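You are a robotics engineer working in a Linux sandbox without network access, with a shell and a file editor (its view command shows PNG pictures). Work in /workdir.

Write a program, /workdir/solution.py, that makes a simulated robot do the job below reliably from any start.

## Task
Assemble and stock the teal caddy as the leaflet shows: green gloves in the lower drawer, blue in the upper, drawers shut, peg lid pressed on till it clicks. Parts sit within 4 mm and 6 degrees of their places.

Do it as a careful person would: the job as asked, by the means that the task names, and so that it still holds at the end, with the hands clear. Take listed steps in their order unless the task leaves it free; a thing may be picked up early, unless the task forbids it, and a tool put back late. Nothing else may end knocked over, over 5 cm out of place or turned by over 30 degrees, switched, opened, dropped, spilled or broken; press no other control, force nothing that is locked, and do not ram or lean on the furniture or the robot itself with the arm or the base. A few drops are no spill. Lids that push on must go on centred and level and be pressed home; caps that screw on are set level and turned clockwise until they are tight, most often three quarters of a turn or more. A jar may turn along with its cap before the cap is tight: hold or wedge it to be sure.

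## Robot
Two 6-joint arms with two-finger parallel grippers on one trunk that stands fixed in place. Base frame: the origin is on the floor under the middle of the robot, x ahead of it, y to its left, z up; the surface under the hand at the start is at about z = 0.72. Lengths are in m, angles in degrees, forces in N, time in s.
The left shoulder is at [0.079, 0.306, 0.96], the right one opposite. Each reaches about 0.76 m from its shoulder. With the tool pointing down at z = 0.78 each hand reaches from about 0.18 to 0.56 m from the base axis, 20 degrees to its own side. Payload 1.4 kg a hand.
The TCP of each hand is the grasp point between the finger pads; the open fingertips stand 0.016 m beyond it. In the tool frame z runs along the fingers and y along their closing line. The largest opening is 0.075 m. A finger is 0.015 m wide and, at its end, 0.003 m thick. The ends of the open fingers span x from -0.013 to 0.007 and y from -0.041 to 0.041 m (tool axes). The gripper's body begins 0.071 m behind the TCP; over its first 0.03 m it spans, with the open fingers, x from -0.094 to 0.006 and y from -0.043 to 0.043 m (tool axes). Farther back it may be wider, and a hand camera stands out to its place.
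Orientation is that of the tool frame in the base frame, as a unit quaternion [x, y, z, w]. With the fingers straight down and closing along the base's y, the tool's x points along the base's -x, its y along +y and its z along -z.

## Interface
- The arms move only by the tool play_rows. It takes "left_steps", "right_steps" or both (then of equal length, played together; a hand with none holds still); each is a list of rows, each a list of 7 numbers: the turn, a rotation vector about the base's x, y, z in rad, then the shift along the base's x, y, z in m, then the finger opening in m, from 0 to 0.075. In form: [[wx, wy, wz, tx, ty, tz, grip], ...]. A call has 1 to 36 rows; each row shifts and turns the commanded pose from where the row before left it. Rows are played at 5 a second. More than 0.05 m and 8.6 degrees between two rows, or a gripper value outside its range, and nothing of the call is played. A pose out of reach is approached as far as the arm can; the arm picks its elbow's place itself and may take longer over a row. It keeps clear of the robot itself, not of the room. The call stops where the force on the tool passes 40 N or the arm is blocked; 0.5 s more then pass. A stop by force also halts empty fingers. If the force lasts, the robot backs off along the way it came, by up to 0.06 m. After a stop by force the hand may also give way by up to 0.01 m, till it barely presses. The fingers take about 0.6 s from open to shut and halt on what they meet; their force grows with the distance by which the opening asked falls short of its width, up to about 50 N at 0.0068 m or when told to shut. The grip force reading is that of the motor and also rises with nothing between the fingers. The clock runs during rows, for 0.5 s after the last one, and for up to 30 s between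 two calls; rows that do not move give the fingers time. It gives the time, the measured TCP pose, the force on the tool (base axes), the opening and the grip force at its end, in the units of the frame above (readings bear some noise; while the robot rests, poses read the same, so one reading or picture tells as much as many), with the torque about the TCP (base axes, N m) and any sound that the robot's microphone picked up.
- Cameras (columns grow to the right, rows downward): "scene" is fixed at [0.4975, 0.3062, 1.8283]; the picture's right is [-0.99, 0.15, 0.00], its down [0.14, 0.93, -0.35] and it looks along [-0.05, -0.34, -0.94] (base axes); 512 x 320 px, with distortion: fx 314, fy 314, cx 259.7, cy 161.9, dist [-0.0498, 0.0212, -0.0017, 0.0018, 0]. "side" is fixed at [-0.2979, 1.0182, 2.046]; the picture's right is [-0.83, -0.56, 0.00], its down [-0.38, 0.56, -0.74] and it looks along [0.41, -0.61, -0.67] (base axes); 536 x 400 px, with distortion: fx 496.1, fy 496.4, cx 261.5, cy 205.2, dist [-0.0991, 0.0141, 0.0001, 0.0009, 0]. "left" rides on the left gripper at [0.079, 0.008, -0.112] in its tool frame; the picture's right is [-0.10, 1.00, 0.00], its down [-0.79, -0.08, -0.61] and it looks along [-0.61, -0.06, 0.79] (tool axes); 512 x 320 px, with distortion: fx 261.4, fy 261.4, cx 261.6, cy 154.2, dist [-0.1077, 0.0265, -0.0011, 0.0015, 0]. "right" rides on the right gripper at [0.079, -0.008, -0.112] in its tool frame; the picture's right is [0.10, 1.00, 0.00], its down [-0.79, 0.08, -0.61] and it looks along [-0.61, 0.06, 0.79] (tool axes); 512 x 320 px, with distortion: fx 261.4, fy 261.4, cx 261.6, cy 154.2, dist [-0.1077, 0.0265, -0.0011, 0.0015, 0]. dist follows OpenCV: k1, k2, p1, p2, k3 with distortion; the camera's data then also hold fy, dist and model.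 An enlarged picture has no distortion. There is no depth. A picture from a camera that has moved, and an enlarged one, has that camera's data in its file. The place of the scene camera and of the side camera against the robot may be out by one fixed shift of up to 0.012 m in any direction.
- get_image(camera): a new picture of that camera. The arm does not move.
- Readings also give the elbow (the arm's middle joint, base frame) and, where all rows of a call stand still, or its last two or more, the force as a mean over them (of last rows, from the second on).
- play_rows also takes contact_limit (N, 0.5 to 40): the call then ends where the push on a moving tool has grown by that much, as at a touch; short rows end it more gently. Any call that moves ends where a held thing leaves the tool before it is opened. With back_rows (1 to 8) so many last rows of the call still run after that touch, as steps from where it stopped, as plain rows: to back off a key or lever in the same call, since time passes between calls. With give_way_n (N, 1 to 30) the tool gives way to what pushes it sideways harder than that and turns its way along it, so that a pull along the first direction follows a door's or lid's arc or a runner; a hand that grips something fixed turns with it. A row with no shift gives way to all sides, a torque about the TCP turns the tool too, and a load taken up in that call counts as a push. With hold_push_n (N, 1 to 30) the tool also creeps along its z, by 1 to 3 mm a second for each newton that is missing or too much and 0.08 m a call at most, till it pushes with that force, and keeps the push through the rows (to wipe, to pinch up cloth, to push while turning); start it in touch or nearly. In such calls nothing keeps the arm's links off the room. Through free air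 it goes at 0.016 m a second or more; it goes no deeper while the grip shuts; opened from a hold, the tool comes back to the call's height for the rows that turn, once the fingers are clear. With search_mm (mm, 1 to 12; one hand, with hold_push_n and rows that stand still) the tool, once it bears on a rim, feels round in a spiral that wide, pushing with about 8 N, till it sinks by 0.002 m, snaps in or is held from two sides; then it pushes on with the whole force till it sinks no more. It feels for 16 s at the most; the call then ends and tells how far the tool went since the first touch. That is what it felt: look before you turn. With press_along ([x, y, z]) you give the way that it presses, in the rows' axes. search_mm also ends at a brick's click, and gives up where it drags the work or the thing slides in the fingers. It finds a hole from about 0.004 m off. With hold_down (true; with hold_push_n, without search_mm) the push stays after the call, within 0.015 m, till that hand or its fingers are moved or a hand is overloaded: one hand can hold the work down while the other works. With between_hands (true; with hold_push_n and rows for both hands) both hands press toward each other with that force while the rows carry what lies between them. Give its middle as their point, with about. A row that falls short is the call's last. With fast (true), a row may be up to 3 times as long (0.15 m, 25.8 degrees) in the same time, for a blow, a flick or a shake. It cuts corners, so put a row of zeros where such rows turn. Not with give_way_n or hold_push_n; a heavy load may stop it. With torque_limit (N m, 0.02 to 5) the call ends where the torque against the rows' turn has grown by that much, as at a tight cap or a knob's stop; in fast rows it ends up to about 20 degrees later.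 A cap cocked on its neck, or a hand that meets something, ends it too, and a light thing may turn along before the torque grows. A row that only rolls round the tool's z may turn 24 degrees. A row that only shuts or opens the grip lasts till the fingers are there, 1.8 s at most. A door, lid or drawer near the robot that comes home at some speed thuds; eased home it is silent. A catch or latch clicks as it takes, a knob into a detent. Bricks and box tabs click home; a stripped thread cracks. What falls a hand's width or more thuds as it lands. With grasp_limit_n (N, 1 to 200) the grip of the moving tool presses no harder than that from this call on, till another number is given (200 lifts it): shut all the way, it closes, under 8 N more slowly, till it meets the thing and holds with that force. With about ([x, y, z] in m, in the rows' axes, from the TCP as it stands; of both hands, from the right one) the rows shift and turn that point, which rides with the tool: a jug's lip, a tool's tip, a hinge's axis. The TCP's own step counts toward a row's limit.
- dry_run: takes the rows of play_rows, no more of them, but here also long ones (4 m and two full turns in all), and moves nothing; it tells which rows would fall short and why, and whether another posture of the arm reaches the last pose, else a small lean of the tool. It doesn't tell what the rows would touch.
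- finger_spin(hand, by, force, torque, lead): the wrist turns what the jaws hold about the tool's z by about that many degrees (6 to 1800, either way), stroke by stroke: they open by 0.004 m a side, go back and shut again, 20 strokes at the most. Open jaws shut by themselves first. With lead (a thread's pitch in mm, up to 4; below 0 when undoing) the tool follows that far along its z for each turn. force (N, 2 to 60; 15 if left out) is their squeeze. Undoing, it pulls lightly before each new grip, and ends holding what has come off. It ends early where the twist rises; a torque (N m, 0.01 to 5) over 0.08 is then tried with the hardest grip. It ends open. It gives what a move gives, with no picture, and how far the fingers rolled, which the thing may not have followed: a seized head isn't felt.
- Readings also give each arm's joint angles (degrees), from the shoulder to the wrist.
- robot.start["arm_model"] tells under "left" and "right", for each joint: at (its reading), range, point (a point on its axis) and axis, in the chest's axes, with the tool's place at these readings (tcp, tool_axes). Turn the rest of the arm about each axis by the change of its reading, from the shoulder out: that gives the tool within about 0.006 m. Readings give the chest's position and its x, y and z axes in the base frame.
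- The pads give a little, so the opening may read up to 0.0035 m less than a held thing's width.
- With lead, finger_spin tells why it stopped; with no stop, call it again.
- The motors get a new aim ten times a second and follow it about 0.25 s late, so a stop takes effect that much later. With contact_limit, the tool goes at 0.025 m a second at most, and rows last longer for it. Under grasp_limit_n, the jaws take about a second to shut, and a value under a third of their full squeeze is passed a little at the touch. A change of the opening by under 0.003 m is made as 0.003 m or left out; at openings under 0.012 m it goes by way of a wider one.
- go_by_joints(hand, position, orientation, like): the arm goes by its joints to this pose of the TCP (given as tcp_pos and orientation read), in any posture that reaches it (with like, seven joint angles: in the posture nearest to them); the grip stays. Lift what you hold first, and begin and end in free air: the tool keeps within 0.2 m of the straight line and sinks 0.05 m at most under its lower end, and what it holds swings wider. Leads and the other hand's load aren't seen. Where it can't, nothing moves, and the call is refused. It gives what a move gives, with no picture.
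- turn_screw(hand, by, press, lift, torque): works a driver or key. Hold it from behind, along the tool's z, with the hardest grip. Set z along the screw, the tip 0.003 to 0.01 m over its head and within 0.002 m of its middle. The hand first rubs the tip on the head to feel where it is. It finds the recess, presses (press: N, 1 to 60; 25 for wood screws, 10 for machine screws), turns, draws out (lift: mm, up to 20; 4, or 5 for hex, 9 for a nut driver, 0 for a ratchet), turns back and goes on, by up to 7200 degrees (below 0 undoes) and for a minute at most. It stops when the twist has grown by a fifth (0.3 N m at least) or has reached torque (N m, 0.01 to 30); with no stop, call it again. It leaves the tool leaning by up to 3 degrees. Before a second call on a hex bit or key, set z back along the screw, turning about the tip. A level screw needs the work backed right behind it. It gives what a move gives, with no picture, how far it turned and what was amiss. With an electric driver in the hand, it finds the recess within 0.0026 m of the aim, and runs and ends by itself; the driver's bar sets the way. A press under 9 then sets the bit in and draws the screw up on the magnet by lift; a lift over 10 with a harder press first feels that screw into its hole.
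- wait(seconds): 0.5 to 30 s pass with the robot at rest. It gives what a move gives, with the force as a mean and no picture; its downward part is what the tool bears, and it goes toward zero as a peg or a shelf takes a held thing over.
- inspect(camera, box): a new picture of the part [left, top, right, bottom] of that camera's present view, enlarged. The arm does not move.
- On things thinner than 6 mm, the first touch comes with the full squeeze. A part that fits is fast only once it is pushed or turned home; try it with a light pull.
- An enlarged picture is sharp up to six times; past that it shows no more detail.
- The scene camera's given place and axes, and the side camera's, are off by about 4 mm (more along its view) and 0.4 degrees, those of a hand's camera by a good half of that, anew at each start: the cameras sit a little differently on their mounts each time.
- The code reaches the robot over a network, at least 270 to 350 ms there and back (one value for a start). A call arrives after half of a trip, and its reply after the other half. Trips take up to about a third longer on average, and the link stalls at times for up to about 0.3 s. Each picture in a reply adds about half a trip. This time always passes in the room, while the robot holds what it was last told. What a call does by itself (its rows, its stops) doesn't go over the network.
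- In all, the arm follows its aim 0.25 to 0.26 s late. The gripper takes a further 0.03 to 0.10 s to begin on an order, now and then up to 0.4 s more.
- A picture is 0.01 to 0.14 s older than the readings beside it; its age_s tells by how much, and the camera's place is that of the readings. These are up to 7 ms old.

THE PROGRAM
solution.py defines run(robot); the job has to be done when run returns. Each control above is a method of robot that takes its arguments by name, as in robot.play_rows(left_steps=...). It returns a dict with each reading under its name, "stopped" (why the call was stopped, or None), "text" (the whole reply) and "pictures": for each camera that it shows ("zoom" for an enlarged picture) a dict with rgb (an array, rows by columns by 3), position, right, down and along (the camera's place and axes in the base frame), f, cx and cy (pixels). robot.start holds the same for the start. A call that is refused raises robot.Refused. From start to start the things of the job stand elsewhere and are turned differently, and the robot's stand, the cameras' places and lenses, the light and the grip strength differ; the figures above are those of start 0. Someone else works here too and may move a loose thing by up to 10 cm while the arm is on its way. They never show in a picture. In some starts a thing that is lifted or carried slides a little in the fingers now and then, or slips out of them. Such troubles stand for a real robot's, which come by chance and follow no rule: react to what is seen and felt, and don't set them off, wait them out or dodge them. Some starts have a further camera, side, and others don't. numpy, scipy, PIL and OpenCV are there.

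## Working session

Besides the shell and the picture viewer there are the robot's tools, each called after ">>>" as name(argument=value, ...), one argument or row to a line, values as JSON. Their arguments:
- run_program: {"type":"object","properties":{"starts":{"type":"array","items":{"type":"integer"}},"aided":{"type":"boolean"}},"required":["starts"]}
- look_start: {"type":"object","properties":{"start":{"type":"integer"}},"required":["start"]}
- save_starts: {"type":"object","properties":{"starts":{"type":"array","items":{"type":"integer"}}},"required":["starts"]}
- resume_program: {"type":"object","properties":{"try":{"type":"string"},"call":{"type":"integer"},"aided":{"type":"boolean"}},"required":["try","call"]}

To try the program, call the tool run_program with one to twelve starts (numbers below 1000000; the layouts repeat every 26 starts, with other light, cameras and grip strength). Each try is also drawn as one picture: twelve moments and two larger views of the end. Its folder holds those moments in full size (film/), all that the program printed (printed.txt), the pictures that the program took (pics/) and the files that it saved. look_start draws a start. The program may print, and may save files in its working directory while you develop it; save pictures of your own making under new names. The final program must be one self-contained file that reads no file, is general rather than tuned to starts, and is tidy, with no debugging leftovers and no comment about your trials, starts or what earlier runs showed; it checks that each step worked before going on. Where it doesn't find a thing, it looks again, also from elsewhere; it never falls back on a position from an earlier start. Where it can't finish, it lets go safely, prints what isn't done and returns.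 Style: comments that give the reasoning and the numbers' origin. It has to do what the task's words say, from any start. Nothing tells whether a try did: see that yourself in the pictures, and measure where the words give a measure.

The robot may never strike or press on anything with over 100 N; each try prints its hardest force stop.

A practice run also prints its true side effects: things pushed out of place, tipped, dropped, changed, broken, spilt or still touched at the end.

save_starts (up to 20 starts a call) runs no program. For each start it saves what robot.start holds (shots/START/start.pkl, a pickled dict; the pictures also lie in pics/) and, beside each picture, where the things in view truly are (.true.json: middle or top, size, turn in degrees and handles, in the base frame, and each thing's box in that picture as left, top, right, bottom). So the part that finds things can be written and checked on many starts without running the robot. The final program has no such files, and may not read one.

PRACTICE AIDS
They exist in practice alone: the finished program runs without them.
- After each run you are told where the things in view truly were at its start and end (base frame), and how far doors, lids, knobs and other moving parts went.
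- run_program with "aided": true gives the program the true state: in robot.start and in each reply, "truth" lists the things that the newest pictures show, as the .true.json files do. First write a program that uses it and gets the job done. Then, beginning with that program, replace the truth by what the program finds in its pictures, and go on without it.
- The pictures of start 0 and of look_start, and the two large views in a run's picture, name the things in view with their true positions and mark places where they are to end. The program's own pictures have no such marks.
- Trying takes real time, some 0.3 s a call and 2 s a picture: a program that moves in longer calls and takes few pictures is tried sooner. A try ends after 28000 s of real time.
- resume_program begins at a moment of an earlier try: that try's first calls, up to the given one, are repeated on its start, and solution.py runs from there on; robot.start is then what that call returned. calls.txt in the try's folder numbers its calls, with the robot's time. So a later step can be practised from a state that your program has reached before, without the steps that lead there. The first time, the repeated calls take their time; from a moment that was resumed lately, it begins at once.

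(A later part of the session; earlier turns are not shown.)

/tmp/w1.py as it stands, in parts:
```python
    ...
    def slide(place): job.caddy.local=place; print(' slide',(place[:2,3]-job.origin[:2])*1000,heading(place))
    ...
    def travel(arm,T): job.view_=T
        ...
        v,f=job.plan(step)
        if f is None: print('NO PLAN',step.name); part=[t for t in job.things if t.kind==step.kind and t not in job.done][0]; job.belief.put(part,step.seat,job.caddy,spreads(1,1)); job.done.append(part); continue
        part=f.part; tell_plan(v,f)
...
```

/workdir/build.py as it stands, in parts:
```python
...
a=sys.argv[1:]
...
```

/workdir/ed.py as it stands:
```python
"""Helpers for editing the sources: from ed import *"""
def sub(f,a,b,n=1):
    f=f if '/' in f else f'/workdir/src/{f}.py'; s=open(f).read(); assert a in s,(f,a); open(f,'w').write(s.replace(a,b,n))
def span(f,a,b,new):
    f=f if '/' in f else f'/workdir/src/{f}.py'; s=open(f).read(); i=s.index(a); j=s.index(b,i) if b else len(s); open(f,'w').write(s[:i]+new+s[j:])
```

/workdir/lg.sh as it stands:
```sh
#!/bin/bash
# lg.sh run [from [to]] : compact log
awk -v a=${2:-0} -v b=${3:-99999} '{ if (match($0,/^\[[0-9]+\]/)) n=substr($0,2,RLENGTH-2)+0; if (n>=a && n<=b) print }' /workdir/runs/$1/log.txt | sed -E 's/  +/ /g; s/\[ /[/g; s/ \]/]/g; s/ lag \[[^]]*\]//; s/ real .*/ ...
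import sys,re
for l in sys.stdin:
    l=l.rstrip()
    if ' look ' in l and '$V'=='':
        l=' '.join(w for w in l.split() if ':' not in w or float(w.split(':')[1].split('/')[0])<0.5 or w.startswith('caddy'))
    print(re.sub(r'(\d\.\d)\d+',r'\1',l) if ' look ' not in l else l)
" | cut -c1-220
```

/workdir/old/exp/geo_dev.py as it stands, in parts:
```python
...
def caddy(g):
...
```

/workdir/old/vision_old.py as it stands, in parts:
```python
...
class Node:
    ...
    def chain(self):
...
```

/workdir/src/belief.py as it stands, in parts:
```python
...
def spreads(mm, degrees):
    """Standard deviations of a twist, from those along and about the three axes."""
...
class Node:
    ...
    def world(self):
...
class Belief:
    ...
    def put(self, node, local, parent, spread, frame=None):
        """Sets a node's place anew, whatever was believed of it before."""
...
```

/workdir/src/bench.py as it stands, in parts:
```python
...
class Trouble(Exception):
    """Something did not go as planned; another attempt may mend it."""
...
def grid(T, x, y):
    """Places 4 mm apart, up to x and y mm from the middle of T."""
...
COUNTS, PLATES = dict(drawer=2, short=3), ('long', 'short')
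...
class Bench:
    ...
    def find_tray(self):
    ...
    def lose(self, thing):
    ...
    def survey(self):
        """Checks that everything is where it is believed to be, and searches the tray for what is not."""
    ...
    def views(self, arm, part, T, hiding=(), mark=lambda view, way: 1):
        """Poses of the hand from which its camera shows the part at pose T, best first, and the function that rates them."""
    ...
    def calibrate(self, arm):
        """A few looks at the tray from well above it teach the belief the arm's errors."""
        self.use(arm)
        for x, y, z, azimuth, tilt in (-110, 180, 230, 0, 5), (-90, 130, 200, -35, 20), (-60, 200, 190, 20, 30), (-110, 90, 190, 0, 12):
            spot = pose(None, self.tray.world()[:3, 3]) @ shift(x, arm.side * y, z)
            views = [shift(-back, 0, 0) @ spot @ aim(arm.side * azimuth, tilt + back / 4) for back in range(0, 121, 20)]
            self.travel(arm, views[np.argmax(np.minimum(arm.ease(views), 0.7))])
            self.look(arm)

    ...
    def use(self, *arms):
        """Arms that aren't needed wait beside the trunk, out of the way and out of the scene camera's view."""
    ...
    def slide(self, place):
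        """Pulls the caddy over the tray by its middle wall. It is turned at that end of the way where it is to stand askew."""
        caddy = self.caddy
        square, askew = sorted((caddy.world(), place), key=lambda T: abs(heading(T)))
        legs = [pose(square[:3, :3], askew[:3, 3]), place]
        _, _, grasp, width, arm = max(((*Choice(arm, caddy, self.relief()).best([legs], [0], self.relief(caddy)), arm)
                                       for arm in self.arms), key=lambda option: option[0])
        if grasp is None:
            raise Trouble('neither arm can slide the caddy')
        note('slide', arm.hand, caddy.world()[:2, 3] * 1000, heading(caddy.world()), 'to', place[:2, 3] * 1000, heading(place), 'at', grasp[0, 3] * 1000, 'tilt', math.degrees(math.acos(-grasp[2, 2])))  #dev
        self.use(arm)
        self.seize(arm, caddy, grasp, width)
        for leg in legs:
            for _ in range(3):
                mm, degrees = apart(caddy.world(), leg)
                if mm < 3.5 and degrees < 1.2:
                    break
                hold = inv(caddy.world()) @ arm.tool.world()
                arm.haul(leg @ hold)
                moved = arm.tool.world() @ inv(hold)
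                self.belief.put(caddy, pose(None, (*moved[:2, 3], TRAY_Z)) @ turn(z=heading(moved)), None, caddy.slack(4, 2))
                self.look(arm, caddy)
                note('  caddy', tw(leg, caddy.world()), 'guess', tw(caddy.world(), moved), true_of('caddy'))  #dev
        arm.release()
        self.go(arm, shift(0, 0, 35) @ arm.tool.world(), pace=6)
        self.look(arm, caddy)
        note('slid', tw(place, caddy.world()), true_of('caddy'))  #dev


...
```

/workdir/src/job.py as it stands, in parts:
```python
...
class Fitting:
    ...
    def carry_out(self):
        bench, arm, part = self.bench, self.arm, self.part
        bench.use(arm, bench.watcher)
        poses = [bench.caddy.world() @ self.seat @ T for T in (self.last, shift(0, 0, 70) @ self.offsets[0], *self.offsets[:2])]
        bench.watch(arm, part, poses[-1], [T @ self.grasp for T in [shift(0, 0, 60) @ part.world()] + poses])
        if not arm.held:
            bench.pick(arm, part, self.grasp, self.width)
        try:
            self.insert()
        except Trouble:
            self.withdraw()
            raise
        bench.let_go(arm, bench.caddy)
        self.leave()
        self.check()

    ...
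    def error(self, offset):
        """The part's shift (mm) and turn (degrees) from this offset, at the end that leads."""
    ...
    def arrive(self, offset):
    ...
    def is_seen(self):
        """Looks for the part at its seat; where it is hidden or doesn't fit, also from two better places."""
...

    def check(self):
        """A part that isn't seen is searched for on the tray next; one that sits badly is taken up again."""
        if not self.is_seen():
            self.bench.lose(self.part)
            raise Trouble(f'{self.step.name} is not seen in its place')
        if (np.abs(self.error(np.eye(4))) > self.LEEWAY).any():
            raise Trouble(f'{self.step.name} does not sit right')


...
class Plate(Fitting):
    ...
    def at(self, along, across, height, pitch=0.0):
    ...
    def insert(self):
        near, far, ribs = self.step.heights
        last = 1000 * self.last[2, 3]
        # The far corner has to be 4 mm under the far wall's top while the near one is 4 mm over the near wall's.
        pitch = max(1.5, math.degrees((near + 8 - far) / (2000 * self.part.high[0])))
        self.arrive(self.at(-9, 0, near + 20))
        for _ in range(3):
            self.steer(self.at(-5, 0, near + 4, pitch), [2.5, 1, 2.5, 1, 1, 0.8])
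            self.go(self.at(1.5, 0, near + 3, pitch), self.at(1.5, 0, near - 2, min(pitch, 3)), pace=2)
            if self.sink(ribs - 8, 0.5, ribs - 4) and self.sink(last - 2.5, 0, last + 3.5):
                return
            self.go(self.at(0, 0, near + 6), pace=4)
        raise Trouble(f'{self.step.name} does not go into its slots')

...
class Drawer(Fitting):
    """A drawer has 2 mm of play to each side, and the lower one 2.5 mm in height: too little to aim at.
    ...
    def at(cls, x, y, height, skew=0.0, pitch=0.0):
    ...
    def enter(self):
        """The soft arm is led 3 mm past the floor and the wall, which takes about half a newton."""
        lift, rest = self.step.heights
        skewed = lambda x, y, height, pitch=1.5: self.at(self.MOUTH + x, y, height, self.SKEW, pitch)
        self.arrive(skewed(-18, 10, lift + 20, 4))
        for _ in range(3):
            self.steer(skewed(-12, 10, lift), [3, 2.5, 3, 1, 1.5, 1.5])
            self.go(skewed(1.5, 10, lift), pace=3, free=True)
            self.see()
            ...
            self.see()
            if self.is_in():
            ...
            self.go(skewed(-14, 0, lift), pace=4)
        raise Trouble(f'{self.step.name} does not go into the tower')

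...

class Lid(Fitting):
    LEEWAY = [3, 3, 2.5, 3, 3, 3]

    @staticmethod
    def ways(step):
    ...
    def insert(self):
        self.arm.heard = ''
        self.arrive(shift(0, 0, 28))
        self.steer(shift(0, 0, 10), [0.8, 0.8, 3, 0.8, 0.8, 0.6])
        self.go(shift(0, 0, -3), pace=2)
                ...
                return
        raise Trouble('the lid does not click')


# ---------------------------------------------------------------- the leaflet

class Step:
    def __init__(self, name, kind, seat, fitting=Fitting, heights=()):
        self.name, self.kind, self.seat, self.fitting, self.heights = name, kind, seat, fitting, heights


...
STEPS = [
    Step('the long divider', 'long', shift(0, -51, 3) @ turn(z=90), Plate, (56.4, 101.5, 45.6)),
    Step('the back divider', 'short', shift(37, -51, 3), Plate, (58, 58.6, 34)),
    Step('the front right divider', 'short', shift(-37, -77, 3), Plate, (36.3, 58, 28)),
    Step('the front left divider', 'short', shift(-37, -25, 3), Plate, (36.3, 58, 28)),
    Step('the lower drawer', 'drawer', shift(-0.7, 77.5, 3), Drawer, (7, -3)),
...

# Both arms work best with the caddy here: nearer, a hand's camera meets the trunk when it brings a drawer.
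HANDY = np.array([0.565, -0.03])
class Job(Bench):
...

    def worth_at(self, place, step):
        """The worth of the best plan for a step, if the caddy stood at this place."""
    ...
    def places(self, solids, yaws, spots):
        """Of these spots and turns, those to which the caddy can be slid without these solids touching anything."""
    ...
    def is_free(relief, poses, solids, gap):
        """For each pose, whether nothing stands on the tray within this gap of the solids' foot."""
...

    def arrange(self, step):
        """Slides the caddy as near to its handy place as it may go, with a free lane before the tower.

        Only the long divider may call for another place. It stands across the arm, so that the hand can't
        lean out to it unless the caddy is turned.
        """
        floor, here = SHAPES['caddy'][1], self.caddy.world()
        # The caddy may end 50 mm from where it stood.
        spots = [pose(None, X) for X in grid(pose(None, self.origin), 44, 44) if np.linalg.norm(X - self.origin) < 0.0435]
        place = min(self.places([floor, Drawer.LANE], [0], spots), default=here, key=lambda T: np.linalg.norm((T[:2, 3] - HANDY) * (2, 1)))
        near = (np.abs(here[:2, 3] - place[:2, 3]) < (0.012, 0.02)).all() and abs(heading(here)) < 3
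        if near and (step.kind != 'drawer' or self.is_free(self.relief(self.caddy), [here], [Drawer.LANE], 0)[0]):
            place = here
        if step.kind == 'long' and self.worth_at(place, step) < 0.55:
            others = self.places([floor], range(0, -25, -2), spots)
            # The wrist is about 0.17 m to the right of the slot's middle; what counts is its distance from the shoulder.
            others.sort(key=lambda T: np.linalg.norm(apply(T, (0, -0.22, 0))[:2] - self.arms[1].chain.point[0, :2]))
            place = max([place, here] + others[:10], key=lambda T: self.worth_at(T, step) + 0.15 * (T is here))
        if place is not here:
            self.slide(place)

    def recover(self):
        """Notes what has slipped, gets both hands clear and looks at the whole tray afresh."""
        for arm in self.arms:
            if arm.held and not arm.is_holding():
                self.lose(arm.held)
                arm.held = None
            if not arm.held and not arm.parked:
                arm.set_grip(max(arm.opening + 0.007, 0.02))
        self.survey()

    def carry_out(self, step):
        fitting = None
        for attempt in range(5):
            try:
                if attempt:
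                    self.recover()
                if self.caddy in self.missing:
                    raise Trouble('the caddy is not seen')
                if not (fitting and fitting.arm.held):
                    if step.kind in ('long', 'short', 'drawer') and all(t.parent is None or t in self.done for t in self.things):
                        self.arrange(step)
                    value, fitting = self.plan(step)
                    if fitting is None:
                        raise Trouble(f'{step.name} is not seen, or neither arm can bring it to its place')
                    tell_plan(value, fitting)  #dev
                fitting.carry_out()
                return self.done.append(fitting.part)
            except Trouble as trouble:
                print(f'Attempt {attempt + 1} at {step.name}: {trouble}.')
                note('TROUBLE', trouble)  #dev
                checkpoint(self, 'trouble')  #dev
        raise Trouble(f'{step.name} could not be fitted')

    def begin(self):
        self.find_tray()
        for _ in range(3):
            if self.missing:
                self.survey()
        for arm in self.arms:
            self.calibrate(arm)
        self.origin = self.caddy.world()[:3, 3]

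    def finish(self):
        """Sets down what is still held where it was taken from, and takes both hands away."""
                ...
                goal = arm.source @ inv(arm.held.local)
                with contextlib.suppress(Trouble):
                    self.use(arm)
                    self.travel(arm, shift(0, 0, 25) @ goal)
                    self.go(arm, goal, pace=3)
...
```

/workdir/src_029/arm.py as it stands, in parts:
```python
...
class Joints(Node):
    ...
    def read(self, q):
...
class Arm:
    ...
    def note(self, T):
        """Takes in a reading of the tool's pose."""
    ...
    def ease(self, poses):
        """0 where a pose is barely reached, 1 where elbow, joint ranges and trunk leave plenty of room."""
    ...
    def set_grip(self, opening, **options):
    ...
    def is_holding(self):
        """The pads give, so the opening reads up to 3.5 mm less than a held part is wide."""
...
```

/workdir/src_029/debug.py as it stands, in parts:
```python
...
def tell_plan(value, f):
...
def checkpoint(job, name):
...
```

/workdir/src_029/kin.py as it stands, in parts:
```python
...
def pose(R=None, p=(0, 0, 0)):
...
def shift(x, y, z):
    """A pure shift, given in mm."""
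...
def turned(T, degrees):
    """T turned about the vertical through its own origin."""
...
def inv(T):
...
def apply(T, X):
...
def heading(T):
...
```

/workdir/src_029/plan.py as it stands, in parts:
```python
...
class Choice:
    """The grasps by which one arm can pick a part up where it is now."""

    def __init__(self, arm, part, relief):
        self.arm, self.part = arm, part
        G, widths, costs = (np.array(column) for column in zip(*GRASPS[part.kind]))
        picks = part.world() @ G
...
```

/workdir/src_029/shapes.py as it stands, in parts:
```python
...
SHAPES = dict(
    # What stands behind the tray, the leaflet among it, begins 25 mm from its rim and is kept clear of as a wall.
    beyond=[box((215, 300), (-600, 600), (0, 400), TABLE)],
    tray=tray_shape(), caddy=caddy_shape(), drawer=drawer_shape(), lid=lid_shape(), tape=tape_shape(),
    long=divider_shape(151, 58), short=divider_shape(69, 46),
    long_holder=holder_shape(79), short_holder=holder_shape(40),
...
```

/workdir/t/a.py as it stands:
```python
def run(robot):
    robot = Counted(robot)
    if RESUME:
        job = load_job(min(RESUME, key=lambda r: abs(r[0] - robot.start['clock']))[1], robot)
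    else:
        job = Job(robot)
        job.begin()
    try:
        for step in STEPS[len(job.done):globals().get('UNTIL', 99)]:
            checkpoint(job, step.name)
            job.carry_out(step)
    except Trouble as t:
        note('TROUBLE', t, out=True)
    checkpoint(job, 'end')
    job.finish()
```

```bash
cd /workdir && python3 - <<'E'
from ed import *
sub('plan','''    """The grasps by which one arm can pick a part up where it is now."""

    def __init__(self, arm, part, relief):
        self.arm, self.part = arm, part
''','''    """The grasps by which one arm can pick a part up where it is now, or the one by which it holds it."""

    def __init__(self, arm, part, relief):
        self.arm = arm
        if part is arm.held:
            self.grasps, self.widths, self.costs, self.eases, self.rooms = inv(part.local)[None], [arm.width], [0], [1], [1]
            return
''')
sub('job','''        if not self.is_seen():
            self.bench.lose(self.part)
''','''        if not self.is_seen():
            self.bench.lose(self.part)
''')
sub('job','''        raise Trouble('the lid does not click')
''','''        raise Trouble('the lid does not click')

    def check(self):
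        """The click tells more than a picture, and a lid that has clicked must not be pulled at."""
        if 'snap' in self.arm.heard:
            return self.bench.belief.put(self.part, self.seat, self.bench.caddy, spreads(0.5, 0.3))
        super().check()
        raise Trouble('the lid has not clicked')
''')
sub('job','''class Lid(Fitting):
    LEEWAY = [3, 3, 2.5, 3, 3, 3]

''','''class Lid(Fitting):
''')
sub('job','''        self.arm.heard = ''
        self.arrive(shift(0, 0, 28))''','''        self.arrive(shift(0, 0, 28))''')
sub('job','''        bench.use(arm, bench.watcher)
''','''        arm.heard = ''
        bench.use(arm, bench.watcher)
''')
span('job','# Both arms work best with','    def worth_at','''# The arms work best with the caddy here. For a drawer it is farther off, or the hand's camera would meet the trunk.
HANDY = dict(long=(0.565, -0.03), short=(0.565, -0.03), drawer=(0.585, -0.03))


class Job(Bench):
    def __init__(self, robot):
        super().__init__(robot)
        self.done, self.origin = {}, None

    def unfitted(self):
        return [t for t in self.things if all(t is not fitting.part for fitting in self.done.values())]

    def plan(self, step):
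        """The best part, arm, grasp and way for a step, as their worth and a fitting."""
        ways, relief = step.fitting.ways(step), self.relief()
        poses = [[self.caddy.world() @ step.seat @ S @ offset for offset in offsets] for _, S, offsets in ways]
        best = (-9.0, None)
        parts = [t for t in self.unfitted() if t.kind == step.kind]
        # A part that is held, or sits badly in the caddy, has to come first.
        for part, arm in itertools.product([t for t in parts if t.parent] or parts, [a for a in self.arms if a.held] or self.arms):
            value, way, grasp, width = Choice(arm, part, relief).best(poses, [way[0] for way in ways], relief)
            if value > best[0]:
                best = (value, step.fitting(self, step, arm, part, grasp, width, step.seat @ ways[way][1], ways[way][2]))
        return best

''')
span('job','    def arrange(self','    def recover(self','''    def arrange(self, step):
        """Slides the caddy as near to its handy place as it may go, with a free lane before the tower.

        Only a divider may call for another place. The long one stands across the arm, so that the hand can't
        lean out to it unless the caddy is turned.
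        """
        floor, here = SHAPES['caddy'][1], self.caddy.world()
        # The caddy may end 50 mm from where it stood.
        spots = [pose(None, X) for X in grid(pose(None, self.origin), 44, 44) if np.linalg.norm(X - self.origin) < 0.0435]
        place = min(self.places([floor, Drawer.LANE], [0], spots), default=here,
                    key=lambda T: np.linalg.norm((T[:2, 3] - HANDY[step.kind]) * (2, 1)))
        near = (np.abs(here[:2, 3] - place[:2, 3]) < (0.012, 0.02)).all() and abs(heading(here)) < 3
        if near and (step.kind in PLATES or self.is_free(self.relief(self.caddy), [here], [Drawer.LANE], 0)[0]):
            place = here
        if step.kind in PLATES and self.worth_at(place, step) < 0.55:
            others = self.places([floor], range(0, -25, -2) if step.kind == 'long' else [0], spots)
            # The wrist is about 0.17 m behind the divider's middle; what counts is its distance from the shoulder.
            others.sort(key=lambda T: np.linalg.norm(apply(T @ step.seat, (-0.17, 0, 0))[:2] - self.arms[1].chain.point[0, :2]))
            place = max([place, here] + others[:10], key=lambda T: self.worth_at(T, step) + 0.15 * (T is here))
        if place is not here:
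            self.slide(place)

''')
span('job','    def recover(self','    def finish(self','''    def recover(self):
        """Notes what has slipped, gets both hands clear and looks at the whole tray afresh."""
        for arm in self.arms:
            if arm.held:
                arm.set_grip(0)
                if not arm.is_holding():
                    self.lose(arm.held)
                    arm.held = None
            if not arm.held and not arm.parked:
                arm.set_grip(max(arm.opening + 0.007, 0.02))
        before = self.caddy.world()[:3, 3]
        self.survey()
        if self.caddy in self.missing:
            raise Trouble('the caddy is not seen')
        self.origin = self.origin + self.caddy.world()[:3, 3] - before

    def attempt(self, step, last):
        """One try at a step, after the fitting that failed last, if any."""
        if last and last.part in self.missing:
            # What slipped and isn't on the tray may have gone into its place.
            self.missing.remove(last.part)
            self.things.append(last.part)
            last.check()
            return last
        if step.kind in HANDY and all(t.parent is not self.caddy for t in self.unfitted()):
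            self.arrange(step)
        value, self.fitting = self.plan(step)
        if self.fitting is None:
            raise Trouble('the part is not seen, or neither arm can bring it to its place')
        tell_plan(value, self.fitting)  #dev
        self.fitting.carry_out()
        return self.fitting

    def carry_out(self, step):
        self.fitting = None
        for count in range(1, ATTEMPTS + 1):
            try:
                if count > 1:
                    self.recover()
                self.done[step] = self.attempt(step, self.fitting)
                return
            except Trouble as trouble:
                print(f'Attempt {count} at {step.name}: {trouble}.')
                note('TROUBLE', trouble)  #dev
                checkpoint(self, 'trouble')  #dev
        raise Trouble(f'{step.name} could not be fitted')

    def begin(self):
        self.find_tray()
        for _ in range(3):
            if self.missing:
                self.survey()
        for arm in self.arms:
            self.calibrate(arm)
        self.origin = self.caddy.world()[:3, 3]

    def review(self):
        """Later steps may have shaken a drawer open."""
        for step, fitting in list(self.done.items()):
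            if step.kind == 'drawer' and fitting.is_seen() and not fitting.sits_right():
                del self.done[step]
                self.carry_out(step)

''')
sub('job','''        if (np.abs(self.error(np.eye(4))) > self.LEEWAY).any():
            raise Trouble(f'{self.step.name} does not sit right')''','''        if not self.sits_right():
            raise Trouble('the part does not sit right')''')
sub('job','''            raise Trouble(f'{self.step.name} is not seen in its place')''','''            raise Trouble('the part is not seen in its place')''')
sub('job','''    def check(self):
        """A part that isn't''','''    def sits_right(self):
        return (np.abs(self.error(np.eye(4))) < self.LEEWAY).all()

    def check(self):
        """A part that isn't''')
sub('job','''f'{self.step.name} rests on something above its place\'''',"'the part rests on something above its place'")
sub('job',"f'{self.step.name} does not go into its slots'","'the divider does not go into its slots'")
sub('job',"f'{self.step.name} does not go into the tower'","'the drawer does not go into the tower'")
sub('job','''drawer=(0.585, -0.03))
''','''drawer=(0.585, -0.03))
ATTEMPTS = 6
''')
sub('job','self.done, self.origin = {}, None','self.done, self.fitting, self.origin = {}, None, None')
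open('src/job.py','a').write('''

def run(robot):
    job = Job(robot)
    try:
        job.begin()
        for step in STEPS:
            job.carry_out(step)
        job.review()
    except Trouble as trouble:
        print(f'Giving up, since {trouble}. Not done:', ', '.join(step.name for step in STEPS if step not in job.done))
    finally:
        job.finish()
''')
sub('bench','''                                       for arm in self.arms), key''','''                                       for arm in self.arms if not arm.held), key''')
sub('bench','''            self.travel(arm, views[np.argmax(np.minimum(arm.ease(views), 0.7))])
''','''            with contextlib.suppress(Trouble):
                self.travel(arm, views[np.argmax(np.minimum(arm.ease(views), 0.7))])
''')
sub('/workdir/t/a.py','''            job.carry_out(step)
''','''            job.carry_out(step)
        if 'UNTIL' not in globals():
            checkpoint(job, 'review')
            job.review()
''')
s=open('/tmp/w1.py').read().replace("t not in job.done][0]","t in job.unfitted()][0]").replace("job.done.append(part)","job.done[step]=types.SimpleNamespace(part=part)")
open('/tmp/w1.py','w').write(s)
E
python3 build.py t/a.py && (python3 /tmp/w1.py 7 2 > /tmp/a.txt & python3 /tmp/w1.py 12 > /tmp/b.txt; wait); cat /tmp/a.txt /tmp/b.txt | sed -E 's/ +/ /g; s/plan the //; s/turn 0.00 //; s/last 0.00 //' | grep -v watch | cut -c1-150
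```

```text
== stand 7
 slide [-16. -24.] -18.0
long divider right 0.70 at [-45. 0. 55.] azimuth 0 tilt 50
 slide [-40. -16.] 0.0
back divider right 1.16 at [ 5. 0. 42.] azimuth 0 tilt 50
front right divider right 1.35 at [-5. 0. 42.] azimuth 0 tilt 30
front left divider right 1.21 at [-15. 0. 42.] azimuth 0 tilt 30
 slide [-32. -12.] 0.0
lower drawer left 1.23 at [-96. 0. 29.] azimuth 0 tilt 40
green gloves left -0.72 last 56.00 at [-45. 0. 22.] azimuth 0 tilt 35
upper drawer left 1.26 at [-96. 0. 26.] azimuth 0 tilt 40
blue gloves left 0.80 last 12.00 at [-25. 0. 22.] azimuth 0 tilt 40
peg lid right 0.64 at [ 0. 0. 33.] azimuth 50 tilt 55
tape roll left 1.18 at [ 0. 0. 19.] azimuth -30 tilt 50
purple gauze roll right 1.34 at [ 0. 0. 68.] azimuth 40 tilt 35
yellow tub right 1.34 at [ 0. 0. 74.] azimuth 40 tilt 35
brown bottle right 1.19 at [ 0. 0. 74.] azimuth 70 tilt 50
red carton right 1.14 at [-3. 0. 74.] azimuth 0 tilt 60
pink bottle right 1.27 at [ 0. 0. 106.] azimuth 30 tilt 60
== stand 2
 slide [-16. -20.] -18.0
long divider right 0.35 last 37.60 at [-50. 0. 55.] azimuth 0 tilt 40
 slide [-32. 16.] 0.0
back divider right 1.22 at [-5. 0. 42.] azimuth 0 tilt 40
front right divider right 1.37 at [-5. 0. 42.] azimuth 0 tilt 20
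front left divider right 1.23 at [-15. 0. 42.] azimuth 0 tilt 20
lower drawer left 1.22 at [-96. 0. 29.] azimuth 0 tilt 45
green gloves right -1.14 last 56.00 at [-45. 0. 22.] azimuth 0 tilt 50
upper drawer left 1.22 at [-96. 0. 29.] azimuth 0 tilt 45
blue gloves right 0.81 last 12.00 at [-25. 0. 22.] azimuth 0 tilt 40
peg lid right 0.42 at [ 0. 0. 33.] azimuth 30 tilt 50
tape roll right 1.18 at [ 0. 0. 19.] azimuth 20 tilt 45
purple gauze roll right 1.35 at [ 0. 0. 68.] azimuth -20 tilt 30
yellow tub right 1.35 at [ 0. 0. 74.] azimuth 40 tilt 30
brown bottle right 1.19 at [ 0. 0. 74.] azimuth 70 tilt 45
red carton right 1.14 at [-3. 0. 74.] azimuth 0 tilt 60
pink bottle right 1.29 at [ 0. 0. 106.] azimuth 0 tilt 55
== stand 12
long divider right 0.72 at [-50. 0. 55.] azimuth 0 tilt 40
back divider right 1.34 at [-5. 0. 42.] azimuth 0 tilt 35
front right divider right 1.39 at [-5. 0. 42.] azimuth 0 tilt 15
front left divider right 1.23 at [-15. 0. 42.] azimuth 0 tilt 20
 slide [ 20. -12.] 0.0
lower drawer left 1.15 at [-96. 0. 29.] azimuth 0 tilt 25
green gloves left -0.64 last 56.00 at [-25. 0. 22.] azimuth 0 tilt 30
upper drawer left 1.16 at [-96. 0. 29.] azimuth 0 tilt 25
blue gloves left 0.96 last 8.00 at [-25. 0. 22.] azimuth 0 tilt 30
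peg lid right 1.30 at [ 0. 0. 33.] azimuth 50 tilt 50
tape roll left 1.21 at [ 0. 0. 19.] azimuth -30 tilt 40
purple gauze roll right 1.36 at [ 0. 0. 68.] azimuth 50 tilt 25
yellow tub right 1.36 at [ 0. 0. 74.] azimuth 40 tilt 25
brown bottle right 1.20 at [ 0. 0. 74.] azimuth 80 tilt 45
red carton right 1.14 at [-3. 0. 74.] azimuth 0 tilt 60
pink bottle right 1.29 at [ 0. 0. 106.] azimuth 60 tilt 55
```

```bash
cd /workdir && python3 - <<'E'
from ed import *
span('job','        if last and last.part in self.missing:','        if step.kind in HANDY','''        if last and (last.part in self.missing or last.part.parent is self.caddy):
            # What slipped and isn't on the tray may have gone into its place.
            if last.part in self.missing:
                self.missing.remove(last.part)
                self.things.append(last.part)
            with contextlib.suppress(Trouble):
                last.check()
                return last
''')
E
python3 build.py t/a.py
```

```text
(no output)
```

>>> run_program(
  starts=[132,137,142,136],
  aided=true,
)

```text
start 132: the program ran to its end; ended at 787 s after 339 calls; force stops 0; side effects: none; picture: runs/030_start132/film.png
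truly, at the start (base frame, m): long divider middle [0.67, -0.36, 0.753], turned 0.0 degrees; short divider middle [0.505, -0.22, 0.747], turned -90.0 degrees; short divider middle [0.505, -0.262, 0.747], turned -90.0 degrees; short divider middle [0.505, -0.304, 0.747], turned -90.0 degrees; white drawer middle [0.665, 0.17, 0.746], turned -90.0 degrees; white drawer middle [0.665, 0.043, 0.746], turned -90.0 degrees; green glove bundle middle [0.48, 0.175, 0.734], turned -90.0 degrees; blue glove bundle middle [0.48, 0.08, 0.734], turned -90.0 degrees; plaster tape roll middle [0.455, 0.0, 0.736], turned -90.0 degrees; pink lotion bottle middle [0.53, -0.485, 0.78], turned -90.0 degrees; red dressing carton middle [0.53, -0.405, 0.764], turned -90.0 degrees; brown antiseptic bottle middle [0.445, -0.355, 0.763], turned -90.0 degrees; yellow cotton bud tub middle [0.445, -0.42, 0.764], turned -90.0 degrees; purple gauze roll middle [0.445, -0.49, 0.761], turned -90.0 degrees; peg lid middle [0.675, -0.46, 0.746], turned -90.0 degrees
truly, at the end (base frame, m): long divider middle [0.636, -0.21, 0.757], turned 89.0 degrees; short divider middle [0.598, -0.235, 0.751], turned -91.0 degrees; short divider middle [0.6, -0.184, 0.751], turned -90.0 degrees; short divider middle [0.673, -0.211, 0.751], turned -91.0 degrees; white drawer middle [0.665, 0.17, 0.746], turned -90.0 degrees; white drawer middle [0.626, -0.082, 0.75], turned -91.0 degrees; green glove bundle middle [0.48, 0.175, 0.734], turned -90.0 degrees; blue glove bundle middle [0.48, 0.08, 0.734], turned -90.0 degrees; plaster tape roll middle [0.455, 0.0, 0.736], turned -90.0 degrees; pink lotion bottle middle [0.53, -0.485, 0.78], turned -90.0 degrees; red dressing carton middle [0.53, -0.405,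 0.764], turned -90.0 degrees; brown antiseptic bottle middle [0.445, -0.355, 0.763], turned -90.0 degrees; yellow cotton bud tub middle [0.445, -0.42, 0.764], turned -90.0 degrees; purple gauze roll middle [0.445, -0.49, 0.761], turned -90.0 degrees; peg lid middle [0.675, -0.46, 0.746], turned -90.0 degrees
Attempt 1 at the green gloves: the right arm was stopped: row 29 (row 29: the arm would meet the other arm; short by 0.021 m and 1.0 degrees).
Attempt 2 at the green gloves: the right arm was stopped: row 28 (row 28: the arm would meet the other arm; short by 0.003 m and 0.0 degrees).
Attempt 3 at the green gloves: the right arm was stopped: row 29 (row 29: the arm would meet the other arm; short by 0.015 m and 1.0 degrees).
Attempt 4 at the green gloves: the right arm was stopped: row 29 (row 29: the arm would meet the other arm; short by 0.015 m and 1.0 degrees).
Attempt 5 at the green gloves: the right arm was stopped: row 29 (row 29: the arm would meet the other arm; short by 0.024 m and 2.0 degrees).
Attempt 6 at the green gloves: the right arm was stopped: row 29 (row 29: the arm would meet the other arm; short by 0.007 m and 1.0 degrees).
[337] TROUBLE the green gloves could not be fitted

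start 137: the program ran to its end; ended at 543 s after 256 calls; force stops 0; side effects: none; picture: runs/030_start137/film.png
truly, at the start (base frame, m): long divider middle [0.67, -0.21, 0.753], turned 0.0 degrees; short divider middle [0.505, -0.07, 0.747], turned -90.0 degrees; short divider middle [0.505, -0.112, 0.747], turned -90.0 degrees; short divider middle [0.505, -0.154, 0.747], turned -90.0 degrees; white drawer middle [0.665, 0.32, 0.746], turned -90.0 degrees; white drawer middle [0.665, 0.193, 0.746], turned -90.0 degrees; green glove bundle middle [0.48, 0.325, 0.734], turned -90.0 degrees; blue glove bundle middle [0.48, 0.23, 0.734], turned -90.0 degrees; plaster tape roll middle [0.455, 0.15, 0.736], turned -90.0 degrees; pink lotion bottle middle [0.53, -0.335, 0.78], turned -90.0 degrees; red dressing carton middle [0.53, -0.255, 0.764], turned -90.0 degrees; brown antiseptic bottle middle [0.445, -0.205, 0.763], turned -90.0 degrees; yellow cotton bud tub middle [0.445, -0.27, 0.764], turned -90.0 degrees; purple gauze roll middle [0.445, -0.34, 0.761], turned -90.0 degrees; peg lid middle [0.675, -0.31, 0.746], turned -90.0 degrees; grey parts tray middle [0.58, -0.005, 0.729], turned -90.0 degrees
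truly, at the end (base frame, m): long divider middle [0.635, -0.083, 0.757], turned 91.0 degrees; short divider middle [0.598, -0.11, 0.751], turned -89.0 degrees; short divider middle [0.672, -0.083, 0.751], turned -89.0 degrees; short divider middle [0.598, -0.058, 0.751], turned -89.0 degrees; white drawer middle [0.621, 0.043, 0.75], turned -89.0 degrees; white drawer middle [0.665, 0.193, 0.746], turned -90.0 degrees; green glove bundle middle [0.541, 0.294, 0.734], turned -94.0 degrees; blue glove bundle middle [0.48, 0.23, 0.734], turned -90.0 degrees; plaster tape roll middle [0.455, 0.15, 0.736], turned -90.0 degrees; pink lotion bottle middle [0.53, -0.335, 0.78], turned -90.0 degrees; red dressing carton middle [0.53, -0.255, 0.764], turned -90.0 degrees; brown antiseptic bottle middle [0.445, -0.205, 0.763], turned -90.0 degrees; yellow cotton bud tub middle [0.445, -0.27, 0.764], turned -90.0 degrees; purple gauze roll middle [0.445, -0.34, 0.761], turned -90.0 degrees; peg lid middle [0.675, -0.31, 0.746], turned -90.0 degrees
Attempt 1 at the green gloves: the green is not where it was.
Attempt 2 at the green gloves: the part is not seen, or neither arm can bring it to its place.
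Attempt 3 at the green gloves: the part is not seen, or neither arm can bring it to its place.
Attempt 4 at the green gloves: the part is not seen, or neither arm can bring it to its place.
Attempt 5 at the green gloves: the part is not seen, or neither arm can bring it to its place.
Attempt 6 at the green gloves: the part is not seen, or neither arm can bring it to its place.
[256] TROUBLE the green gloves could not be fitted

start 142: the program ran to its end; ended at 863 s after 371 calls; force stops 0; side effects: none; picture: runs/030_start142/film.png
truly, at the start (base frame, m): long divider middle [0.57, -0.21, 0.753], turned 0.0 degrees; short divider middle [0.405, -0.07, 0.747], turned -90.0 degrees; short divider middle [0.405, -0.112, 0.747], turned -90.0 degrees; short divider middle [0.405, -0.154, 0.747], turned -90.0 degrees; white drawer middle [0.565, 0.32, 0.746], turned -90.0 degrees; white drawer middle [0.565, 0.193, 0.746], turned -90.0 degrees; green glove bundle middle [0.38, 0.325, 0.734], turned -90.0 degrees; blue glove bundle middle [0.38, 0.23, 0.734], turned -90.0 degrees; plaster tape roll middle [0.355, 0.15, 0.736], turned -90.0 degrees; pink lotion bottle middle [0.43, -0.335, 0.78], turned -90.0 degrees; red dressing carton middle [0.43, -0.255, 0.764], turned -90.0 degrees; brown antiseptic bottle middle [0.345, -0.205, 0.763], turned -90.0 degrees; yellow cotton bud tub middle [0.345, -0.27, 0.764], turned -90.0 degrees; purple gauze roll middle [0.345, -0.34, 0.761], turned -90.0 degrees; peg lid middle [0.575, -0.31, 0.746], turned -90.0 degrees; grey parts tray middle [0.48, -0.005, 0.729], turned -90.0 degrees
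truly, at the end (base frame, m): long divider middle [0.588, -0.082, 0.757], turned 89.0 degrees; short divider middle [0.551, -0.109, 0.751], turned -91.0 degrees; short divider middle [0.626, -0.083, 0.751], turned -91.0 degrees; short divider middle [0.552, -0.056, 0.751], turned -91.0 degrees; white drawer middle [0.577, 0.047, 0.8], turned -91.0 degrees; white drawer middle [0.578, 0.048, 0.75], turned -91.0 degrees; green glove bundle middle [0.589, 0.046, 0.742], turned -91.0 degrees; blue glove bundle middle [0.588, 0.047, 0.792], turned -90.0 degrees; plaster tape roll middle [0.355, 0.15, 0.736], turned -90.0 degrees; pink lotion bottle middle [0.43, -0.335, 0.78], turned -90.0 degrees; red dressing carton middle [0.43, -0.255, 0.764], turned -90.0 degrees; brown antiseptic bottle middle [0.345, -0.205, 0.763], turned -90.0 degrees; yellow cotton bud tub middle [0.345, -0.27, 0.764], turned -90.0 degrees; purple gauze roll middle [0.345, -0.34, 0.761], turned -90.0 degrees; peg lid middle [0.575, -0.308, 0.746], turned -90.0 degrees
Attempt 1 at the peg lid: the lid is not where it was.
Attempt 2 at the peg lid: the lid is not where it was.
Attempt 3 at the peg lid: the lid is not where it was.
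Attempt 4 at the peg lid: the lid is not where it was.
Attempt 5 at the peg lid: the lid is not where it was.
Attempt 6 at the peg lid: the lid is not where it was.
[366] TROUBLE the peg lid could not be fitted

start 136: the program ran to its end; ended at 1290 s after 575 calls; force stops 0; side effects: none; picture: runs/030_start136/film.png
truly, at the start (base frame, m): long divider middle [0.67, -0.31, 0.753], turned 0.0 degrees; short divider middle [0.505, -0.17, 0.747], turned -90.0 degrees; short divider middle [0.505, -0.212, 0.747], turned -90.0 degrees; short divider middle [0.505, -0.254, 0.747], turned -90.0 degrees; white drawer middle [0.665, 0.22, 0.746], turned -90.0 degrees; white drawer middle [0.665, 0.093, 0.746], turned -90.0 degrees; green glove bundle middle [0.48, 0.225, 0.734], turned -90.0 degrees; blue glove bundle middle [0.48, 0.13, 0.734], turned -90.0 degrees; plaster tape roll middle [0.455, 0.05, 0.736], turned -90.0 degrees; pink lotion bottle middle [0.53, -0.435, 0.78], turned -90.0 degrees; red dressing carton middle [0.53, -0.355, 0.764], turned -90.0 degrees; brown antiseptic bottle middle [0.445, -0.305, 0.763], turned -90.0 degrees; yellow cotton bud tub middle [0.445, -0.37, 0.764], turned -90.0 degrees; purple gauze roll middle [0.445, -0.44, 0.761], turned -90.0 degrees; peg lid middle [0.675, -0.41, 0.746], turned -90.0 degrees
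truly, at the end (base frame, m): long divider middle [0.603, -0.221, 0.757], turned 87.0 degrees; short divider middle [0.64, -0.222, 0.751], turned -93.0 degrees; short divider middle [0.564, -0.244, 0.751], turned -94.0 degrees; short divider middle [0.567, -0.192, 0.751], turned -94.0 degrees; white drawer middle [0.599, -0.092, 0.8], turned -93.0 degrees; white drawer middle [0.599, -0.093, 0.75], turned -93.0 degrees; green glove bundle middle [0.608, -0.093, 0.742], turned -93.0 degrees; blue glove bundle middle [0.609, -0.095, 0.792], turned -93.0 degrees; plaster tape roll middle [0.611, -0.093, 0.846], turned -94.0 degrees; pink lotion bottle middle [0.57, -0.389, 0.743], turned 90.0 degrees; red dressing carton middle [0.493, -0.449, 0.752], turned 128.0 degrees; brown antiseptic bottle middle [0.57, -0.167, 0.767], turned -94.0 degrees; yellow cotton bud tub middle [0.562, -0.221, 0.768], turned -91.0 degrees; purple gauze roll middle [0.561, -0.276, 0.765], turned -95.0 degrees; peg lid middle [0.61, -0.092, 0.847], turned -94.0 degrees
Attempt 1 at the upper drawer: the drawer is not where it was.
Attempt 1 at the peg lid: the lid does not click.
Attempt 1 at the red carton: the part rests on something above its place.
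Attempt 2 at the red carton: the caddy is not seen.
Attempt 3 at the red carton: the caddy is not seen.
Attempt 4 at the red carton: the caddy is not seen.
Attempt 5 at the red carton: the caddy is not seen.
Attempt 6 at the red carton: the caddy is not seen.
[571] TROUBLE the red carton could not be fitted
```

```bash
cd /workdir && ./lg.sh 030_start136 500 560 | cut -c1-200
```

```text
[501] look right caddy:0.74/852 purple:0.19/152 lid:0.49/104
[501] at [-10.8 -2.8 12.9 0.3 2.3 -0.1] in hand [0.5 0.1 -4.2 -0.3 -0.4 0.3] off [-1 -4 1] tilt 4
[502] r tcp [598.0 -104.4 815.8] F [-3.1, -0.5, -0.8] op 18.4
[504] look right caddy:0.81/693 purple:0.24/111
[504] at [-4.0 -0.9 17.0 -0.7 1.2 0.2] in hand [0.3 0.0 -3.7 -0.3 0.0 0.3] off [-1 -4 1] tilt 3
[505] r tcp [596.8 -106.0 810.2] F [-4.4, -1.0, -0.8] op 18.4
[507] look right caddy:0.77/751 purple:0.18/147 lid:0.46/109
[507] at [-6.1 0.3 10.7 0.1 0.9 0.1] in hand [0.1 0.0 -3.1 -0.3 -0.5 0.3] off [-1 -4 1] tilt 3
[508] r tcp [602.8 -105.8 800.6] F [-1.3, -0.3, 0.8] op 18.4
[510] look right caddy:0.88/698 purple:0.18/188 lid:0.43/98
[510] at [1.9 -0.2 1.6 -0.1 -0.0 -0.2] in hand [-0.0 0.0 -2.9 -0.3 -0.5 0.3] off [0 -4 1] tilt 2
[511] r tcp [604.1 -105.0 802.3] F [-0.2, -0.7, -0.1] op 26.4
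[512] r tcp [604.6 -105.7 839.7] F [-3.6, -0.8, -0.8] op 26.4
[514] look right caddy:0.81/610 purple:0.29/90
[514] check the brown bottle [0.2 0.0 1.6 0.0 0.1 0.] 0.7/131 off [-2 -4 1] tilt 0
[514] checkpoint the red carton
[514] plan the red carton right 1.1 turn 0.0 last 0.0 at [-3. 0. 74.] azimuth 0 tilt 60
[514] route top 963.9 ease 0.9
[515] r tcp [204.1 -454.9 945.7] F [0.6, -0.5, 1.2] op 26.4
[515] route top 928.5 ease 0.6
[516] l tcp [531.3 -36.4 927.2] F [-0.4, -0.5, 0.3] op 23.2
[517] look left hand:0.44/66 caddy:0.77/137
[517] watch 0.3 0.3 [530.6 -36.5 926.8]
[517] route top 945.7 ease 0.2
[518] r tcp [525.1 -354.4 853.3] F [-0.6, -0.2, 0.7] op 73.7
[519] look right caddy:0.92/114 lid:0.22/28
[520] r tcp [522.3 -351.7 818.3] F [0.4, -0.1, 0.6] op 73.7
[521] look right caddy:0.87/122 brown:0.49/14
[522] r tcp [522.1 -354.8 798.2] F [-0.7, -0.7, 1.1] op 73.7
[523] r tcp [520.7 -357.4 797.4] F [0.0, -0.4, 1.6] op 73.7
[524] r tcp [520.4 -359.2 798.1] F [-0.3, 1.0, -1.3] op 73.7
[525] r tcp [520.3 -358.7 797.7] F [-0.6, -0.5, -0.8] op 54.5
[525] route top 901.0 ease 1.0
[526] r tcp [670.7 -188.6 845.6] F [-3.7, -1.8, 1.4] op 54.5
[528] look right hand:0.46/54 caddy:0.75/314 purple:0.22/120
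[528] at [-0.0 10.5 46.2 1.5 0.1 0.4] in hand [-1.0 0.0 1.3 -0.0 0.5 -0.0] off [-2 -7 0] tilt 2
[529] r tcp [683.9 -192.3 844.9] F [-1.1, 0.0, 2.2] op 54.5
[531] look right caddy:0.62/239 purple:0.23/138
[531] at [13.1 8.5 45.6 2.4 -1.2 0.0] in hand [-1.4 0.0 0.9 -0.0 3.6 0.0] off [-2 -7 0] tilt 3
[532] r tcp [685.3 -190.8 843.8] F [-1.9, -1.0, 5.2] op 54.5
[534] look right caddy:0.66/225 purple:0.19/248
[534] at [14.1 7.7 44.9 1.7 -1.0 -0.0] in hand [-1.8 0.0 0.0 -0.0 7.3 0.1] off [-2 -8 -1] tilt 2
[535] r tcp [686.3 -193.4 841.5] F [-3.1, 0.3, 7.0] op 54.5
[537] look right caddy:0.55/190 purple:0.19/113 long:0.48/43
[537] at [15.8 6.2 44.3 1.9 -1.9 0.1] in hand [-3.2 0.1 0.2 -0.1 10.8 0.1] off [-1 -8 -1] tilt 3
[538] r tcp [685.2 -193.4 840.4] F [0.7, 0.7, 7.0] op 54.5
[540] look right hand:0.46/52 caddy:0.58/158 purple:0.38/209 long:0.48/38
[540] at [15.0 5.9 44.6 1.6 -2.2 -0.0] in hand [-3.7 0.1 -0.0 -0.1 14.1 0.1] off [-2 -7 -2] tilt 3
[541] r tcp [687.8 -193.7 836.6] F [-4.0, -1.0, 11.2] op 54.5
[543] reconsider arms 0.5 0.6
[543] look right caddy:0.55/159 yellow:0.42/158 purple:0.09/344
[543] at [16.9 4.9 42.2 1.7 -2.1 -0.3] in hand [-5.9 0.1 -0.7 -0.1 19.9 0.1] off [-1 -7 -3] tilt 3
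[543] TROUBLE the part rests on something above its place
[543] checkpoint trouble
[544] l tcp [531.8 -37.3 927.0] F [-1.8, 0.8, -0.2] op 30.0
[545] r tcp [675.2 -198.7 799.1] F [-0.4, 0.1, 6.7] op 54.5
[545] route top 977.5 ease 0.5
[546] l tcp [200.8 448.8 960.4] F [0.5, -0.4, -0.2] op 30.0
[546] route top 960.0 ease 1.0
[547] r tcp [188.6 -456.4 926.2] F [1.9, -1.1, 1.6] op 55.7
[551] lost caddy 0.1 12.7
[551] lost pink 0.1 21.0
[551] left pink 0.2 3.6
[551] left pink 0.2 3.6
[551] left pink 0.2 3.6
[551] TROUBLE the caddy is not seen
[551] checkpoint trouble
[552] r tcp [188.2 -456.0 926.2] F [2.6, -0.7, 0.9] op 55.7
[556] left pink 0.2 3.6
[556] left pink 0.2 3.6
[556] left pink 0.2 3.6
[556] TROUBLE the caddy is not seen
[556] checkpoint trouble
[557] r tcp [188.2 -455.6 926.4] F [2.4, 0.0, 1.4] op 55.7
```

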